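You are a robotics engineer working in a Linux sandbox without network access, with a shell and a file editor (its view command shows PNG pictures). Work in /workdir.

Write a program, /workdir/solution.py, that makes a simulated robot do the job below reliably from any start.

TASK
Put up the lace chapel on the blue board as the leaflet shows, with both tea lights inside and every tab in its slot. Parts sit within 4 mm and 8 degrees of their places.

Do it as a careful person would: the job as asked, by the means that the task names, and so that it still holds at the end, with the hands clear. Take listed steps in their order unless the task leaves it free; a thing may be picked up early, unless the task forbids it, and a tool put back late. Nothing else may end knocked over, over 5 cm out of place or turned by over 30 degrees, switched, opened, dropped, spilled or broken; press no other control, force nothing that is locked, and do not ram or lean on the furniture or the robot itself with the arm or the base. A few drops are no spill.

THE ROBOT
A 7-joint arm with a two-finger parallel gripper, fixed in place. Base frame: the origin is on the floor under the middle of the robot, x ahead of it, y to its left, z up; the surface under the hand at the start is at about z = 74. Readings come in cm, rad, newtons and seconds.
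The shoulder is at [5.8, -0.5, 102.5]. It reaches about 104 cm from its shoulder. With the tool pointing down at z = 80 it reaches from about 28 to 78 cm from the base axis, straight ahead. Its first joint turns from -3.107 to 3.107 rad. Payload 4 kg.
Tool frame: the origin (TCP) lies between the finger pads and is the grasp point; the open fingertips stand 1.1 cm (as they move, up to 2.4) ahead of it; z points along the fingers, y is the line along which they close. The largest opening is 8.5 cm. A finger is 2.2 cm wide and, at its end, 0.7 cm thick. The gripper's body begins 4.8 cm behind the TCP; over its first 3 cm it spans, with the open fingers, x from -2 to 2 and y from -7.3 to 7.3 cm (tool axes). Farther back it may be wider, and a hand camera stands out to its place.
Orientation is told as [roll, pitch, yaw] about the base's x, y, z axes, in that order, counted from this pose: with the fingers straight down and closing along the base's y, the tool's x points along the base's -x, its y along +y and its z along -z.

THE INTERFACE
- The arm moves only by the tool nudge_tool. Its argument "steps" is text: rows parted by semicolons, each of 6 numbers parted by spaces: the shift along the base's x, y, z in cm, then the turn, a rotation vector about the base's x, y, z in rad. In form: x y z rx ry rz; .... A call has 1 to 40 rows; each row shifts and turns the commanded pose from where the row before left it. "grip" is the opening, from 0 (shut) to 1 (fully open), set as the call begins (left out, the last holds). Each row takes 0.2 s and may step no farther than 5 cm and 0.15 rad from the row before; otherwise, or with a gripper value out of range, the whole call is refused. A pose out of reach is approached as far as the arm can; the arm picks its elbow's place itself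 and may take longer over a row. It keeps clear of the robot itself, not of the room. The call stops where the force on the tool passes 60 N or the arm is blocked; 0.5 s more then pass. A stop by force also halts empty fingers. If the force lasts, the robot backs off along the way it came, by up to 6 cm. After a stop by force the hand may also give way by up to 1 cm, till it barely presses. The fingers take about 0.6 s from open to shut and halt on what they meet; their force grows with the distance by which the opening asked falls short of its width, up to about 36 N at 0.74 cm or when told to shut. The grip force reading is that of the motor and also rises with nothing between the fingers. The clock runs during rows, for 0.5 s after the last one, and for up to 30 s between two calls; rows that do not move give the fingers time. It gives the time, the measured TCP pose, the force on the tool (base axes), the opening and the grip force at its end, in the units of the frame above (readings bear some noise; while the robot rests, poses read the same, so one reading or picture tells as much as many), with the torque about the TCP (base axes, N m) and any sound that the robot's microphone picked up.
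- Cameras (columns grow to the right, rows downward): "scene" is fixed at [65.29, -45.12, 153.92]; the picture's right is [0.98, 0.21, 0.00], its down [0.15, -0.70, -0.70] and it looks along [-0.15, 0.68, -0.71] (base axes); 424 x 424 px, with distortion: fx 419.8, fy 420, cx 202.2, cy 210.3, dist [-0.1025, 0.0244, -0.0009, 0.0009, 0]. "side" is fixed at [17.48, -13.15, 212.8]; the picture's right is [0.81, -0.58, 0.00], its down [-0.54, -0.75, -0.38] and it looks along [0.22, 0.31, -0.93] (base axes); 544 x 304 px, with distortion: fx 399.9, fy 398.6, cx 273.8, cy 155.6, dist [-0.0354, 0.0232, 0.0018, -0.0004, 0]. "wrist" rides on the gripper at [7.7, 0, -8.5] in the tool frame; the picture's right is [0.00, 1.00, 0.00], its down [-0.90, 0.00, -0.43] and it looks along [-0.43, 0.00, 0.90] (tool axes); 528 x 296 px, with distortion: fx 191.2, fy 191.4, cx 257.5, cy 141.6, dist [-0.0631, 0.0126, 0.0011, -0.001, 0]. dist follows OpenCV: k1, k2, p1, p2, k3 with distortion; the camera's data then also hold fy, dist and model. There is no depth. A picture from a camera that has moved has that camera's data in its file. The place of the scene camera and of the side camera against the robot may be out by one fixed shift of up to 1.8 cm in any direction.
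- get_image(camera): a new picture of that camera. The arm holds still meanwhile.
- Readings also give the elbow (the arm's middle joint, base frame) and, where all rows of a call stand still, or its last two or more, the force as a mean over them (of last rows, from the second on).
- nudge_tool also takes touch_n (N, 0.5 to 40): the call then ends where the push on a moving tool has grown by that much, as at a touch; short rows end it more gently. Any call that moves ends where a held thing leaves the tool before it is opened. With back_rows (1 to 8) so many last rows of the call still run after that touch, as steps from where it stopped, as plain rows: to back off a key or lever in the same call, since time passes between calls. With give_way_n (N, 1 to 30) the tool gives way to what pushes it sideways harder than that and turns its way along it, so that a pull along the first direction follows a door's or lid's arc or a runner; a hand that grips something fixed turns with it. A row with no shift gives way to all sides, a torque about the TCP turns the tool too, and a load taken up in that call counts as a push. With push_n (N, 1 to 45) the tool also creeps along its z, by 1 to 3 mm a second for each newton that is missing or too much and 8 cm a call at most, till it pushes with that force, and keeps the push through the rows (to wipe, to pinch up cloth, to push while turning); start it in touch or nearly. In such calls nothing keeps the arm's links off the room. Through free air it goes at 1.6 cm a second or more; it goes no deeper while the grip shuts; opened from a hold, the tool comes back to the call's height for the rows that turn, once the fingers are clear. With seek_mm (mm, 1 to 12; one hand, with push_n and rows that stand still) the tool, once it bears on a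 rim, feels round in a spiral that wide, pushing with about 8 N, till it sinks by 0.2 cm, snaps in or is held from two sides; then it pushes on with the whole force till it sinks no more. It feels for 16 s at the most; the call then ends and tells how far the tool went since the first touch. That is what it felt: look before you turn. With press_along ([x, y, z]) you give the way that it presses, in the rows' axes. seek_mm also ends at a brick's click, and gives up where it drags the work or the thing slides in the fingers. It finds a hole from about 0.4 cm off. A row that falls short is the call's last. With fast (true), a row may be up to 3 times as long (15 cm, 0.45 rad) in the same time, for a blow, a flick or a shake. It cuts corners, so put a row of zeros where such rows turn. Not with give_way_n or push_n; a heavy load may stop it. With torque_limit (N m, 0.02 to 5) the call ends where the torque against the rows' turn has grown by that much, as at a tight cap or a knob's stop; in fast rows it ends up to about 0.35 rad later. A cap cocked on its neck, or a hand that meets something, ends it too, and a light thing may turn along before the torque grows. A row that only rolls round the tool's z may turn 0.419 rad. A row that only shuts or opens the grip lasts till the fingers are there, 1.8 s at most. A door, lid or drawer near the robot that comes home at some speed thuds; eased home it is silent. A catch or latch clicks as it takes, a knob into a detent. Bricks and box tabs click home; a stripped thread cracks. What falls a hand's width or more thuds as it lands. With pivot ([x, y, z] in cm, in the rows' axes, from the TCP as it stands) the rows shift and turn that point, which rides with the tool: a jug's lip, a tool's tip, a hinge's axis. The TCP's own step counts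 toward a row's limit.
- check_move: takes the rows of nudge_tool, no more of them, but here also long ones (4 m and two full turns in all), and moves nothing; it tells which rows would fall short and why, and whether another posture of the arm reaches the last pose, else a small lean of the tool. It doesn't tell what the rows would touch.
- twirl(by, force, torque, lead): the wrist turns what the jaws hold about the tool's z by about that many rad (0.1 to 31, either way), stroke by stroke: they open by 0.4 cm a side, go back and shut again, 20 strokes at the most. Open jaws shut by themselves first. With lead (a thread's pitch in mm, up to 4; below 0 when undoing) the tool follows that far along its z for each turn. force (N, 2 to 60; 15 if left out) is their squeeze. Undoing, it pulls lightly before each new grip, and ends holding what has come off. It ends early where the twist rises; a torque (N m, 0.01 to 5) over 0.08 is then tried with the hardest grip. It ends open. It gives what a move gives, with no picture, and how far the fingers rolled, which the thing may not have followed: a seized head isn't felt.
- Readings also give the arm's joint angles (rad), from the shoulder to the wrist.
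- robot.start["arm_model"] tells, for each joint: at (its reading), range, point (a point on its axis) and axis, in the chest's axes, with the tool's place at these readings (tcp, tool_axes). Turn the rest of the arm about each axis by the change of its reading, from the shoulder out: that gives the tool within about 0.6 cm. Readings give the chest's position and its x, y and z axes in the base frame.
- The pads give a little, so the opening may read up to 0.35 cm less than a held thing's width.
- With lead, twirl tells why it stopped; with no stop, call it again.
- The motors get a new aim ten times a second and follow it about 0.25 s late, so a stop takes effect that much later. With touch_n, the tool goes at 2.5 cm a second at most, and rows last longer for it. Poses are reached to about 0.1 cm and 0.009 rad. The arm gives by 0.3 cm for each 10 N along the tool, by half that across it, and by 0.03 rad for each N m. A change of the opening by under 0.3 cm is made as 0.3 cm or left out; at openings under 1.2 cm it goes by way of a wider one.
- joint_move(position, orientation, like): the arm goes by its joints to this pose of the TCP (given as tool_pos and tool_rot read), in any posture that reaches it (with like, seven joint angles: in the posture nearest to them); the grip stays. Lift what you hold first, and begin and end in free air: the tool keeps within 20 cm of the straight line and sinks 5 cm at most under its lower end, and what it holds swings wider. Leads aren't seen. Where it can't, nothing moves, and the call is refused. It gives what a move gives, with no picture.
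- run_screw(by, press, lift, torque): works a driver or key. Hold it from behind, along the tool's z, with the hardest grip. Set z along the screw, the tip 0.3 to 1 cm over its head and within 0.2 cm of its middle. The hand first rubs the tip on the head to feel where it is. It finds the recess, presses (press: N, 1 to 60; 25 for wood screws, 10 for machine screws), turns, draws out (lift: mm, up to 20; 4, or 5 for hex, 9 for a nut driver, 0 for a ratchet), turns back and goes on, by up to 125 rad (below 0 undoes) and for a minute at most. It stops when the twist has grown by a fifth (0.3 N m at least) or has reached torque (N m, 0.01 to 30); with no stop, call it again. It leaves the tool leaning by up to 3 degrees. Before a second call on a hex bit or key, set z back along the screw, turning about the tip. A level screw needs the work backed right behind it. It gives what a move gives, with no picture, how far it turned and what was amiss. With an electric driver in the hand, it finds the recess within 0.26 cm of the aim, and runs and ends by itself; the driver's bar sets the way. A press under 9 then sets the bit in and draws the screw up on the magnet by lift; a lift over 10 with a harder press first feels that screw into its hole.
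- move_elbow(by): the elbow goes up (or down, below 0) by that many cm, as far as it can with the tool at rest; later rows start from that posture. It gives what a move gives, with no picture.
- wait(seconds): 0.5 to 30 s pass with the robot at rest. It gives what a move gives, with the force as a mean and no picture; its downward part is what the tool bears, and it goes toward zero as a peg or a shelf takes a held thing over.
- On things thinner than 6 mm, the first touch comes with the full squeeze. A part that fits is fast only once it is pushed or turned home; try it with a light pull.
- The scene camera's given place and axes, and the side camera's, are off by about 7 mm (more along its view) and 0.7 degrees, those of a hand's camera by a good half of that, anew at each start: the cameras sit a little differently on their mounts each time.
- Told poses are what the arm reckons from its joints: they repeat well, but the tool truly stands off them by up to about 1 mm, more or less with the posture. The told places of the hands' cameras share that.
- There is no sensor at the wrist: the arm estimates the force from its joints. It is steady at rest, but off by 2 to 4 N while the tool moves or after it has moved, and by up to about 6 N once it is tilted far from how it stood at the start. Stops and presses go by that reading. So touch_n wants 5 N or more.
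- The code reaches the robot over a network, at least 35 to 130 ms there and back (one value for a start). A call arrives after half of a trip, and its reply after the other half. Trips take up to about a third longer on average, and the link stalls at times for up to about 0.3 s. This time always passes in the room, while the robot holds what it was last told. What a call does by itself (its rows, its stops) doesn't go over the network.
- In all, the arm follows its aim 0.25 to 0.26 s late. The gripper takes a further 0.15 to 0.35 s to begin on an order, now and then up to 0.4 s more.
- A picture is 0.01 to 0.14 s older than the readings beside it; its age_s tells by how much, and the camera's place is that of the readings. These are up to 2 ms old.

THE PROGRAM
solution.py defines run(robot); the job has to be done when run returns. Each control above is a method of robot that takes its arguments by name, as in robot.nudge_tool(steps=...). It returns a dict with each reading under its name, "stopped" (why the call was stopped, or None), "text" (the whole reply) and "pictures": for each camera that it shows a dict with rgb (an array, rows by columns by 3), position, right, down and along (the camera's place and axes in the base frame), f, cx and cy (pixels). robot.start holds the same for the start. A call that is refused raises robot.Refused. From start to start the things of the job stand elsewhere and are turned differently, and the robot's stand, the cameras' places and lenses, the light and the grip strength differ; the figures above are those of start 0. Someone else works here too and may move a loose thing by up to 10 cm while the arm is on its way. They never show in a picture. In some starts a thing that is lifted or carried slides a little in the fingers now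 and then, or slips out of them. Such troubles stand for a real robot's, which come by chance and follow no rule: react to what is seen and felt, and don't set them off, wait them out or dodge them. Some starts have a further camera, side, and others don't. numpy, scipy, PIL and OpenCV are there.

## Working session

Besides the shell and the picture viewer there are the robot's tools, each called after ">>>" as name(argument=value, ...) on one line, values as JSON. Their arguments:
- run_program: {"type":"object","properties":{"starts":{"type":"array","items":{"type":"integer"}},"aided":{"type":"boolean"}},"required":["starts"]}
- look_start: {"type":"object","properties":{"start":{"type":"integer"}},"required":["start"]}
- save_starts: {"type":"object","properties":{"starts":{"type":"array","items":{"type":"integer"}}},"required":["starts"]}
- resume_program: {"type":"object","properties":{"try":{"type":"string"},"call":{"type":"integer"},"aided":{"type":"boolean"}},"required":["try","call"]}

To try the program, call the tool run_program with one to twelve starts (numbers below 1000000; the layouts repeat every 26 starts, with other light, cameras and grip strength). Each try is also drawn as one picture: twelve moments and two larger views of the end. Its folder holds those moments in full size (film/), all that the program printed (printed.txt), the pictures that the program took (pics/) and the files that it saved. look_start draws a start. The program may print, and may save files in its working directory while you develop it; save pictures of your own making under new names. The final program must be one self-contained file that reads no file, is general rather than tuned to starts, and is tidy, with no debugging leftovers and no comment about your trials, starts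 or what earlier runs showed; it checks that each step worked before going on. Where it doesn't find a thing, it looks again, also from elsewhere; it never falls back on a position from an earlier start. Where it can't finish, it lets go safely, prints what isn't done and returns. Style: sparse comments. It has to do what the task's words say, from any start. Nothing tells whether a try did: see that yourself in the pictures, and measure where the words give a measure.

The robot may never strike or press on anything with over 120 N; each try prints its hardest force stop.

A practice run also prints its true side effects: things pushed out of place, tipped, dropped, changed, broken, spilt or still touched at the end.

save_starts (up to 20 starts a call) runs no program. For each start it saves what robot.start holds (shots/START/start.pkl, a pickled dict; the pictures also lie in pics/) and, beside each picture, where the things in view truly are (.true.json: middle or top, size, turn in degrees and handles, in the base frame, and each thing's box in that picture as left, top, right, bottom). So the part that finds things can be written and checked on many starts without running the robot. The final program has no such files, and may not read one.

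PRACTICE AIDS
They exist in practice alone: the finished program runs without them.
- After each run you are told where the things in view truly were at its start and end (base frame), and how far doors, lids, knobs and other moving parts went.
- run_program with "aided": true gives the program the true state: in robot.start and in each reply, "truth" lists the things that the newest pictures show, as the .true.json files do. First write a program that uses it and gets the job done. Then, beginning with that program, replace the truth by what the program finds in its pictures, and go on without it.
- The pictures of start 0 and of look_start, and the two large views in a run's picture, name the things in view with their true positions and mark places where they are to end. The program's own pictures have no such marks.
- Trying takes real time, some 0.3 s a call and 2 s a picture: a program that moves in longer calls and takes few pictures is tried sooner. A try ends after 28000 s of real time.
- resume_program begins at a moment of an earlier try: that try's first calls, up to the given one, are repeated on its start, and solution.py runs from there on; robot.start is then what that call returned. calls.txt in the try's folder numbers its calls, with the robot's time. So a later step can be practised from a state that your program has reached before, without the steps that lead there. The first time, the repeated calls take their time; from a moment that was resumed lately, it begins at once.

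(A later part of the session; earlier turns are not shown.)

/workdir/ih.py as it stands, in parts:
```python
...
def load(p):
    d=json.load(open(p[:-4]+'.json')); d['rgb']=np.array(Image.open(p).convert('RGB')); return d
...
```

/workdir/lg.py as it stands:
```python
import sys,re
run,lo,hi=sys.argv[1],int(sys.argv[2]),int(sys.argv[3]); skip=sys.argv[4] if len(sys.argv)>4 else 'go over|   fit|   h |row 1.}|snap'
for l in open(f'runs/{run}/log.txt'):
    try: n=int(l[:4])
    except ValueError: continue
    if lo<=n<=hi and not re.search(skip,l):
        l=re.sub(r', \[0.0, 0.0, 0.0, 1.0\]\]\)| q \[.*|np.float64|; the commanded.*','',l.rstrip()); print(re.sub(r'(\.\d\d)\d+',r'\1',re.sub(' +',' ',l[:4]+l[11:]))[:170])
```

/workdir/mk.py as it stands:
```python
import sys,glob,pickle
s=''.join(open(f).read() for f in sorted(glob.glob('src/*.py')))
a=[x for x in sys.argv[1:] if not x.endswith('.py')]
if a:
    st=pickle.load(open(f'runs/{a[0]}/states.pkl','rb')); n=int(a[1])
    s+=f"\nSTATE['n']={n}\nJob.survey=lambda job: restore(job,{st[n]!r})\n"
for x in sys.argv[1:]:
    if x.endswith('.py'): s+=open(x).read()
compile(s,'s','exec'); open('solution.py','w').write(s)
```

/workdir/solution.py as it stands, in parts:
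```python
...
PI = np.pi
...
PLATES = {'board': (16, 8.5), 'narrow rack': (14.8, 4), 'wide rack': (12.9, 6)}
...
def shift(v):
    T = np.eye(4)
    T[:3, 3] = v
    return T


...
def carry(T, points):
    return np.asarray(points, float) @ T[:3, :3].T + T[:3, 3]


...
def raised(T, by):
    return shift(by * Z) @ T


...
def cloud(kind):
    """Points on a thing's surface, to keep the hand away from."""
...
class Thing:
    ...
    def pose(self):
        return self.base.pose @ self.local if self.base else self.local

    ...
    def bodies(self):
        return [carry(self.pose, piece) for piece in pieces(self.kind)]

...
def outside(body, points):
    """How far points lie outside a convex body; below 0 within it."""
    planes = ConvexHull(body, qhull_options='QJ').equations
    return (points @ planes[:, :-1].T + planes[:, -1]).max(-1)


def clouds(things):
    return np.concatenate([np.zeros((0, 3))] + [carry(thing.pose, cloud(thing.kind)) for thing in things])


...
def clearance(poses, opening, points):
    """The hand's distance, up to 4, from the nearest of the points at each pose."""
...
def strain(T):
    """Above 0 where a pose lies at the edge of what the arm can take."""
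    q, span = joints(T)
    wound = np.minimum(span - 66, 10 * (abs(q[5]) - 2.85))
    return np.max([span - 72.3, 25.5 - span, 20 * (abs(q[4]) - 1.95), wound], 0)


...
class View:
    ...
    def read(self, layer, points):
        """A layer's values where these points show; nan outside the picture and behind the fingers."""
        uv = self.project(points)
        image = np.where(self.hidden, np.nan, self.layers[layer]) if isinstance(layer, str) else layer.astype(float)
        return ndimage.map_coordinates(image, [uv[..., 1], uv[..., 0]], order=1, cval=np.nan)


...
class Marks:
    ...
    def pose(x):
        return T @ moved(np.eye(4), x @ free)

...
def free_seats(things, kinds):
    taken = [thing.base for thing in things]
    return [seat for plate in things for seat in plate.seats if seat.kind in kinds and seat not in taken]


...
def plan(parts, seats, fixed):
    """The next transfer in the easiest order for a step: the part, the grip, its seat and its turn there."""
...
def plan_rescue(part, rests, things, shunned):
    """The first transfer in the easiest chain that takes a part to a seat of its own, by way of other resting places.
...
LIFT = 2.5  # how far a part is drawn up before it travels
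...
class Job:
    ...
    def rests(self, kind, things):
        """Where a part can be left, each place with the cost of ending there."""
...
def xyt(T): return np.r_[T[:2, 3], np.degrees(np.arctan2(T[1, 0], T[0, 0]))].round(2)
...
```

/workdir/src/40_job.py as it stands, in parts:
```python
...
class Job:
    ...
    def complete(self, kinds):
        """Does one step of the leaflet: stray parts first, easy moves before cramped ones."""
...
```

```bash
cd /workdir && python3 rs.py '061_*' | cut -c1-600; python3 endq2.py '061_*'; grep -h "STRAIGHTEN" runs/061_*/log.txt; n=$(grep -m1 "== roof" runs/061_start617/log.txt | cut -c1-4); python3 lg.py 061_start617 $n $((n+85)) 'go over|   fit|   h |row 1.}|snap|sight' | cut -c1-170 | head -30; grep -h "CHECK spire\|SET spire" runs/061_start622/log.txt
```

```text
# 061_start617
75 tea light: !87 part left tool! [106 te 1.65 92° z1.7] R9:pinch3.55>board g3.5 [147 te 1.79 3° z1.7]
446 roof: ELSEWHERE
512 fence: !523 part left tool! [542 fe 1.83 0° z0.2] R0:face>board g0.23 t1 [584 fe 1.95 0° z0.7]
612 fence: t5
# 061_start622
101 gable: !112 part left tool! [132 ga 1.78 90° z2.0] R27:pinch6.6>deck g6.6 [175 ga 1.80 91° z2.1] R12:scoop>board g0.24 t1 [224 ga 1.85 0° z0.7]
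673 fir: !683 part left tool! [703 fi 1.53 90° z1.9] R30:pinch2>deck g2.0 [746 fi 1.58 90° z1.9] R12:scoop>board g0.24 t1 [792 fi 1.32 0° z0.7]
617 board moved 0.1 | spire 1.0mm (z -0.5) 1.6deg (0.80) | roof 0.6mm (z -0.6) 1.1deg (0.89) | light 1.4mm | light 1.1mm
622 board moved 0.1 | spire 1.5mm (z 1.2) 2.2deg (0.69) | roof 0.5mm (z 0.1) 0.6deg (0.86) | light 0.7mm | light 0.4mm
 446 CHECK spire [-0.1 -0.02 -0.07] [-1.6 0.1 -0.2]
 446 plan cost 0.6
 446 == roof [ 32.29 58.85 153.47] to [3.9 2.8 0. ] grasp [-0.1 0. 7.5] lean 4 cost 0.6
 454 gripped 0.23 [-0.02 -0.02 0.02 0.00 -0.00 -0.00] [ 0.4 -0.9 1.5]
 458 others [([58.97, 30.83, -23.43], [0.0, 0.0, 1.0]), ([61.97, 36.17, -23.58], [0.0, 0.0, 0.04]), ([68.26, 31.85, 65.52], [1.0, 0.0, 0.03]), ([58.3, 27.83, -23.58], [0.
 458 ELSEWHERE
 470 SET roof left 0.01
 484 CHECK roof [-0.03 0.02 -0.02] [-0.4 -0.1 0.3]
 484 plan cost 5.3
 484 == fence [ 27.2 32.49 136.05] to [ -5.6 -6.2 180. ] grasp [ 2.2 -0. 4.7] lean 23 cost 3.2
 491 gripped 0.23 [ 0.03 0.04 -0.01 -0.00 -0.00 -0.00] [-0.1 1.2 -1.5]
 493 ALONG narrow rack [69. 18. 1.] [ 0.03 -0.01 -0.09] [ 2. -0.4 -2.5]
 509 TRY fence 0 0 left 0.05
 512 CHECK fence [-0. 0. 0.] [0. 0. 0.]
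 512 plan cost 2.1
 512 == fence [ 29.79 35.15 136.06] to [ 5.6 -6.2 180. ] grasp [ 0.1 -0. 4.1] lean 4 cost 1.0
 520 gripped 0.23 [ 0.04 0.01 -0.01 0.00 -0.00 -0.00] [ 1.2 -2.6 1.9]
 522 ALONG narrow rack [109. 39. 1.] [ 0.07 0.02 -0.05] [-0.3 -2.4 -2.1]
 523 !! {'stopped': 'stopped in row 3: the held thing left the tool
 523 TROUBLE the part left the tool [ 29.74 35.27 135.88] 86.7
 454  728.6 SET spire left 0.01
 469  751.9 CHECK spire [-0.01  0.   -0.02] [-0.5  0.2  0.1]
 810 1324.9 CHECK spire [-0.03 -0.03  0.15] [2.  1.1 1.3]
```

```bash
cd /workdir && grep -h "== fir" runs/061_start622/log.txt; cat > x/here.py <<'E'

_restore = restore
def restore(job, d):
    _restore(job, d); job.arm.aim = job.arm.pose
E
cat > x/roofonly.py <<'E'

def _build(job):
    job.complete(('roof',))
Job.build = _build
E
python3 mk.py 061_start617 446 x/here.py x/roofonly.py
```

```text
 615  966.5 == fir [ 42.13 -36.13  82.05] to [-13.4   4.5   0. ] grasp [-1.1  0.   8.4] lean 4 cost 3.8
 644 1007.7 == fir [ 45.85 -36.61  82.15] to [13.4  5.5  0. ] grasp [-0.   0.   7.7] lean 0 cost 0.6
 673 1050.8 == fir [ 49.64 -37.14  82.15] to [ 13.4  -0.5 180. ] grasp [-0.   0.   7.7] lean 0 cost 0.2
```

>>> resume_program(try="057_start617", call=621)

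```text
start 617: the program ran to its end; ended at 1069 s after 69 calls; force stops 0; side effects: none; picture: runs/062_start617/film.png
truly, at the start (base frame, cm): blue slotted board middle [59.0, 30.8, 75.1], turned -23.0 degrees; lace fence middle [27.3, 32.5, 76.8], turned -44.0 degrees; lace fence middle [29.9, 35.2, 76.8], turned -44.0 degrees; lace fence middle [32.5, 38.0, 76.8], turned -44.0 degrees; lace fence middle [35.2, 40.7, 76.8], turned -44.0 degrees; tall lace wall middle [37.9, 43.6, 81.1], turned -44.0 degrees; tall lace wall middle [40.5, 46.3, 81.1], turned -44.0 degrees; tall lace wall middle [43.2, 49.0, 81.1], turned -44.0 degrees; tall lace wall middle [45.8, 51.8, 81.1], turned -44.0 degrees; lace fir middle [64.7, -1.0, 79.2], turned -49.0 degrees; lace fir middle [67.6, 1.5, 79.2], turned -49.0 degrees; lace fir middle [70.5, 4.0, 79.2], turned -49.0 degrees; long lace wall middle [73.4, 6.5, 77.9], turned -49.0 degrees; long lace wall middle [76.3, 9.0, 77.9], turned -49.0 degrees; lace gable middle [79.1, 11.4, 79.9], turned -49.0 degrees; lace gable middle [82.0, 13.9, 79.9], turned -49.0 degrees
truly, at the end (base frame, cm): blue slotted board middle [59.0, 30.8, 75.1], turned -23.0 degrees; lace fence middle [27.3, 32.5, 76.8], turned -44.0 degrees; lace fence middle [29.9, 35.2, 76.8], turned -44.0 degrees; lace fence middle [32.5, 38.0, 76.8], turned -44.0 degrees; lace fence middle [35.2, 40.7, 76.8], turned -44.0 degrees; tall lace wall middle [51.3, 37.1, 81.1], turned -113.0 degrees; tall lace wall middle [52.8, 33.6, 81.1], turned 156.0 degrees; tall lace wall middle [56.3, 35.0, 81.1], turned -114.0 degrees; tall lace wall middle [54.9, 38.5, 81.1], turned 157.0 degrees; lace fir middle [64.8, -1.0, 79.2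], turned -49.0 degrees; lace fir middle [67.7, 1.5, 79.2], turned -49.0 degrees; lace fir middle [70.5, 4.0, 79.2], turned -49.0 degrees; long lace wall middle [62.3, 28.5, 77.9], turned -23.0 degrees; long lace wall middle [65.1, 35.1, 77.9], turned -23.0 degrees; lace gable middle [68.7, 29.6, 79.9], turned 67.0 degrees; lace gable middle [58.6, 34.0, 79.9], turned 67.0 degrees
Not in place: 4 x fence, 3 x fir
```

```bash
cd /workdir && python3 lg.py 062_start617 0 9999 'go over|   fit|row 1.}|snap|sight|others' | cut -c1-170 | head -40; python3 mk.py 061_start622 644 x/here.py
```

```text
 446 plan cost 0.6
 446 == roof [ 32.29 58.85 153.47] to [3.9 2.8 0. ] grasp [-0.1 0. 7.5] lean 4 cost 0.6
 448 MOVED roof [ 4.29 8.26 0. -0. -0. 0.03]
 448 TROUBLE the roof was moved [ 32.32 58.74 153.7 ] 91.99
 448 plan cost 61.1
 448 == roof [ 36.58 67.11 154.92] to [3.9 2.8 0. ] grasp [ 0. -0. 7.5] lean 0 cost 61.1
 465 FOUND 1.73 ('roof', [[0.90, 0.42, 0.01, 36.53], [-0.42, 0.90, 0.02, 67.11], [-0.00, -0.02, 1.0, 73.97]
 465 RESCUE cost 7.8 = pick 7.7 (own 7.3) put 0.1 then 0.0 w (0.25, 2.5) at [-0. 0. 7.6] dir [ 0. 0. -1.] to roof board
 471 jam 0.23 [-1.7 1.6 4. ]
 472 gripped 0.23 [ 0.01 0.04 0.03 0.00 -0.00 -0.00] [ 0.7 0.8 -0.9]
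 477 ELSEWHERE
 480 ELSEWHERE
 488 h 0.49 lag 0.00 push 0.1 err [-0.03 -0.05]
 489 h 0.29 lag -0.05 push 0.2 err [0.05 0.07]
 490 h 0.09 lag 0.02 push -1.0 err [-0.05 -0.06]
 491 h -0.11 lag 0.01 push -0.4 err [-0.02 0.05]
 492 h -0.31 lag 0.20 push 2.6 err [0.03 0.05]
 493 h -0.51 lag 0.40 push 4.8 err [0.04 0.06]
 493 SET roof left -0.10
 513 FOUND 1.97 ('roof', [[0.91, 0.39, -0.0, 63.70], [-0.39, 0.91, 0.00, 31.81], [0.00, -0.00, 1.0, 80.44]
 513 CHECK roof [ 0.03 -0.01 -0.01] [-0.4 -0.2 0. ]
```

>>> resume_program(try="057_start622", call=634)

```text
start 622: the program ran to its end; ended at 994 s after 77 calls; force stops 0; side effects: none; picture: runs/063_start622/film.png
truly, at the start (base frame, cm): blue slotted board middle [46.0, -10.3, 75.1], turned -6.0 degrees; lace fence middle [28.1, 10.5, 76.8], turned -95.0 degrees; lace fence middle [31.9, 10.2, 76.8], turned -95.0 degrees; lace fence middle [35.7, 9.9, 76.8], turned -95.0 degrees; lace fence middle [39.5, 9.6, 76.8], turned -95.0 degrees; tall lace wall middle [43.4, 9.3, 81.1], turned -95.0 degrees; tall lace wall middle [47.2, 9.0, 81.1], turned -95.0 degrees; tall lace wall middle [51.0, 8.7, 81.1], turned -95.0 degrees; tall lace wall middle [54.8, 8.4, 81.1], turned -95.0 degrees; lace fir middle [42.2, -36.1, 79.2], turned -98.0 degrees; lace fir middle [46.0, -36.7, 79.2], turned -98.0 degrees; lace fir middle [49.7, -37.2, 79.2], turned -98.0 degrees; long lace wall middle [53.5, -37.7, 77.9], turned -98.0 degrees; long lace wall middle [57.3, -38.2, 77.9], turned -98.0 degrees; lace gable middle [61.0, -38.8, 79.9], turned -98.0 degrees; lace gable middle [64.8, -39.3, 79.9], turned -98.0 degrees
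truly, at the end (base frame, cm): blue slotted board middle [46.0, -10.2, 75.1], turned -6.0 degrees; lace fence middle [39.7, -15.8, 76.8], turned 174.0 degrees; lace fence middle [50.9, -17.0, 76.8], turned 174.0 degrees; lace fence middle [33.3, -15.1, 76.8], turned 174.0 degrees; lace fence middle [57.2, -17.7, 76.8], turned 174.0 degrees; tall lace wall middle [42.1, -7.0, 81.1], turned 84.0 degrees; tall lace wall middle [39.2, -9.4, 81.1], turned 174.0 degrees; tall lace wall middle [36.8, -6.4, 81.1], turned 84.0 degrees; tall lace wall middle [39.8, -4.0, 81.1], turned 174.0 degrees; lace fir middle [33.1, -4.3, 79.2], turned 174.0 degrees; lace fir middle [59.9, -6.2, 79.2], turned -6.0 degrees; lace fir middle [59.3, -12.2, 79.2], turned -6.0 degrees; long lace wall middle [49.8, -11.4, 77.9], turned -6.0 degrees; long lace wall middle [50.6, -4.3, 77.9], turned -6.0 degrees; lace gable middle [55.6, -8.4, 79.9], turned -96.0 degrees; lace gable middle [44.7, -7.3, 79.9], turned 84.0 degrees
The chapel is up.
```

```bash
cd /workdir && python3 lg.py 063_start622 0 9999 'go over|   fit|   h |row 1.}|snap|sight|others|ALONG|plan cost' | cut -c1-170 | head -40; python3 - <<'E'
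import pickle,numpy as np
np.set_printoptions(suppress=True,linewidth=200)
for n,name,k,o in pickle.load(open('runs/063_start622/calls.pkl','rb'))[:7]:
    if 'joint angles' in o: print(n,name,np.round(o['tool_pos'],0),np.round(o['joint angles'],2),o['time_s'],'out of reach' in o['text'])
E
```

```text
 644 == fir [ 45.85 -36.61 82.15] to [13.4 5.5 0. ] grasp [-0. 0. 7.7] lean 0 cost 0.6
 645 !! {'out of reach, approached as far as the arm can': 'row 2 (row 2: joint 1 at its end (1 is at the shoulder); short by 2.7 cm and 0.07 rad)'}
 645 STRAIGHTEN [-3.06 -0.86 -1.54 1.36 -0.88 1.70 -0.73]
 646 !! {'out of reach, approached as far as the arm can': 'row 2 (row 2: joint 1 at its end (1 is at the shoulder); short by 0.8 cm and 0.0 rad)'}
 654 gripped 0.24 [ 0.00 0.05 0.03 0.00 -0.00 0.00] [-1.2 0.6 0.8]
 672 TRY fir 0 0 left -0.02
 675 CHECK fir [ 0. -0. 0.] [ 0. 0. -0.]
 675 == fir [ 49.69 -37.17 81.92] to [ 13.4 -0.5 180. ] grasp [-0. 0. 7.7] lean 0 cost 0.2
 682 gripped 0.24 [ 0.00 0.01 0.03 0. -0. 0.00] [ 0.3 -0.8 -1.1]
 700 TRY fir 0 0 left 0.00
 703 CHECK fir [-0. 0. 0.] [0. 0. 0.]
 719 CHECK spire [-0.08 0.02 0.09] [2.1 0.8 1.2]
 719 CHECK roof [0.04 0.03 0.02] [ 0.7 0.6 -0. ]
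 719 presence fence 0.80 1738
 719 presence fence 0.87 2850
 719 presence fence 0.79 1128
 719 presence fence 0.79 1221
 719 presence fir 0.58 1450
 719 presence fir -0.04 169
 719 presence fir 0.74 1127
645 nudge_tool [ 46. -27. 103.] [-3.06 -0.87 -1.54  1.37 -0.89  1.7  -0.74] 879.9 True
646 nudge_tool [ 46. -27. 104.] [-3.06 -0.85 -1.54  1.35 -0.88  1.72 -0.74] 880.9 True
647 joint_move [ 46. -27. 114.] [-0.59  0.39  0.    1.06  0.    1.66 -1.49] 888.0 False
648 nudge_tool [ 46. -37.  92.] [-0.76  0.65 -0.03  1.34  0.02  1.15 -0.98] 890.6 False
650 nudge_tool [ 46. -37.  88.] [-0.75  0.7  -0.02  1.41  0.02  1.03 -0.98] 892.2 False
```

```bash
cd /workdir && cat > x/steep.py <<'E'

_rg = rescue_grips
_count = [0]
def rescue_grips(kind):
    _count[0] += 1
    return _rg(kind)[-1:] if _count[0] == 1 else _rg(kind)
E
python3 mk.py 061_start617 446 x/here.py x/roofonly.py x/steep.py
```

```text
(no output)
```

>>> resume_program(try="057_start617", call=621)

```text
start 617: the program ran to its end; ended at 1067 s after 69 calls; force stops 0; side effects: none; picture: runs/064_start617/film.png
truly, at the start (base frame, cm): blue slotted board middle [59.0, 30.8, 75.1], turned -23.0 degrees; lace fence middle [27.3, 32.5, 76.8], turned -44.0 degrees; lace fence middle [29.9, 35.2, 76.8], turned -44.0 degrees; lace fence middle [32.5, 38.0, 76.8], turned -44.0 degrees; lace fence middle [35.2, 40.7, 76.8], turned -44.0 degrees; tall lace wall middle [37.9, 43.6, 81.1], turned -44.0 degrees; tall lace wall middle [40.5, 46.3, 81.1], turned -44.0 degrees; tall lace wall middle [43.2, 49.0, 81.1], turned -44.0 degrees; tall lace wall middle [45.8, 51.8, 81.1], turned -44.0 degrees; lace fir middle [64.7, -1.0, 79.2], turned -49.0 degrees; lace fir middle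 [67.6, 1.5, 79.2], turned -49.0 degrees; lace fir middle [70.5, 4.0, 79.2], turned -49.0 degrees; long lace wall middle [73.4, 6.5, 77.9], turned -49.0 degrees; long lace wall middle [76.3, 9.0, 77.9], turned -49.0 degrees; lace gable middle [79.1, 11.4, 79.9], turned -49.0 degrees; lace gable middle [82.0, 13.9, 79.9], turned -49.0 degrees
truly, at the end (base frame, cm): blue slotted board middle [59.0, 30.8, 75.1], turned -23.0 degrees; lace fence middle [27.3, 32.5, 76.8], turned -44.0 degrees; lace fence middle [29.9, 35.2, 76.8], turned -44.0 degrees; lace fence middle [32.5, 38.0, 76.8], turned -44.0 degrees; lace fence middle [35.2, 40.7, 76.8], turned -44.0 degrees; tall lace wall middle [51.3, 37.1, 81.1], turned -113.0 degrees; tall lace wall middle [52.8, 33.6, 81.1], turned 156.0 degrees; tall lace wall middle [56.3, 35.0, 81.1], turned -114.0 degrees; tall lace wall middle [54.9, 38.5, 81.1], turned 157.0 degrees; lace fir middle [64.8, -1.0, 79.2], turned -49.0 degrees; lace fir middle [67.7, 1.5, 79.2], turned -49.0 degrees; lace fir middle [70.5, 4.0, 79.2], turned -49.0 degrees; long lace wall middle [62.3, 28.5, 77.9], turned -23.0 degrees; long lace wall middle [65.1, 35.1, 77.9], turned -23.0 degrees; lace gable middle [68.7, 29.7, 79.9], turned 67.0 degrees; lace gable middle [58.6, 34.0, 79.9], turned 67.0 degrees
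Not in place: 4 x fence, 3 x fir
```

```bash
cd /workdir && python3 lg.py 064_start617 460 9999 'go over|   fit|row 1.}|snap|sight|others' | cut -c1-170 | head -40; python3 mk.py
```

```text
 465 FOUND 1.78 ('roof', [[0.90, 0.42, 0.00, 36.50], [-0.42, 0.90, 0.01, 67.07], [0.00, -0.01, 1.0, 74.05]
 465 RESCUE cost 9.0 = pick 8.9 (own 8.2) put 0.1 then 0.0 w (0.25, 2.5) at [-0. 0. 7.6] dir [ 0. 0. -1.] to roof board
 472 jam 0.23 [ 0.4 0.4 10.8]
 473 gripped 0.23 [-0.00 0.04 0.01 -0. -0. -0. ] [ 2.6 -0.6 1.8]
 477 ELSEWHERE
 480 ELSEWHERE
 488 h 0.49 lag -0.01 push -0.1 err [ 0.03 -0.03]
 489 h 0.29 lag -0.01 push 0.7 err [-0.08 -0.03]
 490 h 0.09 lag -0.05 push 1.1 err [ 0.06 -0.03]
 491 h -0.11 lag -0.02 push 1.2 err [-0.09 0.04]
 492 h -0.31 lag 0.06 push 2.5 err [ 0.1 -0.02]
 493 h -0.51 lag 0.23 push 5.0 err [ 0.05 -0.01]
 493 SET roof left -0.28
 513 FOUND 2.04 ('roof', [[0.91, 0.39, 0.00, 63.56], [-0.39, 0.91, 0.01, 31.93], [-0.00, -0.01, 1.0, 80.39]
 513 CHECK roof [-0.15 0.06 -0.06] [-0.7 0.1 0.3]
```

```bash
cd /workdir && cat > mc.py <<'E'
import pickle,glob,sys,types
from multiprocessing import Pool
exec(open('/workdir/solution.py').read())
def one(r):
    st=pickle.load(open(r+'/states.pkl','rb')); L=open(r+'/log.txt').read().split('\n'); out=[]
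    rng=np.random.default_rng(int(r[-3:]))
    for kind,step in (('tea light',('tea light',)),('spire',('spire',)),('roof',('roof',))):
        n=[int(l[:4]) for l in L if ' == '+kind in l]
        if not n: continue
        for _ in range(5):
            job=Job.__new__(Job); job.arm=types.SimpleNamespace(); restore(job,st[n[0]])
            parts=[t for t in job.things if t.kind in step and t.root is not job.board]; p=parts[rng.integers(len(parts))]
            others=[t for t in job.things if t is not p]; tree=KDTree(clouds(others)[:,:2])
            for _ in range(50):
                a=rng.uniform(0,2*PI); T=shift(rng.uniform(6,10)*np.array([np.cos(a),np.sin(a),0]))@p.pose
                gapc=tree.query(carry(T,cloud(kind))[:,:2])[0].min()
                if gapc>1.5 and all(outside(t.bodies[0][4:,:2],T[None,:2,3])[0]>0 for t in others if t.kind in PLATES): break
            p.local=T
            seats=[s for s in free_seats(job.things,{kind}) if s.base is job.board]
            part,grip,seat,twist=plan([p],seats[:1],others)
            s=float(strain(raised(part.pose@grip.pose,LIFT))); room=float(clearance(part.pose@grip.pose,grip.opening,clouds(others))[0])
            extra=''
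            if s>0.7:
                g,pl,_=plan_rescue(p,job.rests(kind,others),others,[]); extra='rescue %.0f %s strain %.1f'%(g.cost,pl.kind,strain(p.pose@g.pose@g.onset))
            out.append((grip.cost,r[-3:],kind,xyt(T).round(0),'strain %.1f room %.1f gap %.1f'%(s,room,gapc),extra))
    return out
if __name__=='__main__':
    R={}
    for r in sorted(glob.glob('runs/04[238]_*/states.pkl')+glob.glob('runs/055_*/states.pkl')+glob.glob('runs/061_*/states.pkl')): R[int(r.split('start')[1][:3])%26]=r[:-11]
    O=sum(Pool(2).map(one,R.values()),[])
    print(len(R),len(O))
    for o in sorted(O,key=itemgetter(0))[::-1][:22]: print('%.1f'%o[0],*o[1:])
E
timeout 570 python3 mc.py
```

```text
15 225
59.9 578 roof [ 41.  68. 139.] strain 2.5 room 2.1 gap 3.1 rescue 9 roof strain -2.5
59.2 600 tea light [103. -12.   0.] strain 2.6 room 4.0 gap 14.5 rescue 11 tea light strain -1.5
48.0 578 roof [ 38.  71. 139.] strain 2.0 room 3.1 gap 3.5 rescue 9 roof strain -1.6
39.1 617 roof [ 36.  66. 153.] strain 1.4 room 4.0 gap 4.2 rescue 8 roof strain -3.0
33.7 600 tea light [100. -19.   0.] strain 1.4 room 4.0 gap 16.3 rescue 9 tea light strain -0.5
30.2 578 roof [ 35.  72. 139.] strain 1.1 room 3.1 gap 4.2 rescue 9 roof strain -1.4
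16.5 600 tea light [101. -11.   0.] strain 0.5 room 4.0 gap 12.3 
4.7 595 roof [22. 77. 20.] strain -1.6 room 4.0 gap 14.7 
4.7 595 roof [38. 76. 20.] strain -1.6 room 4.0 gap 7.6 
3.7 597 roof [63. 71. 28.] strain -1.5 room 4.0 gap 6.4 
3.7 579 roof [ 35.  75. 130.] strain -0.2 room 4.0 gap 2.4 
3.2 579 roof [ 33.  75. 130.] strain -0.3 room 4.0 gap 1.8 
3.1 617 tea light [94. 25. -3.] strain -0.6 room 2.8 gap 10.4 
3.0 599 tea light [ 71. -59.   1.] strain -1.4 room 3.0 gap 15.2 
3.0 578 roof [ 31.  72. 139.] strain -0.9 room 4.0 gap 2.0 
2.4 599 tea light [ 64. -61.   1.] strain -3.7 room 4.0 gap 8.1 
2.4 599 tea light [ 66. -62.   1.] strain -2.5 room 4.0 gap 9.4 
2.3 579 roof [ 45.  63. 130.] strain -0.5 room 4.0 gap 6.2 
2.3 579 roof [ 44.  63. 130.] strain -0.7 room 4.0 gap 5.9 
2.2 595 tea light [91. 16. -3.] strain -1.4 room 4.0 gap 9.7 
2.1 595 tea light [91. 14. -3.] strain -1.9 room 4.0 gap 11.1 
2.0 597 roof [51. 69. 28.] strain -3.4 room 4.0 gap 8.6 
```

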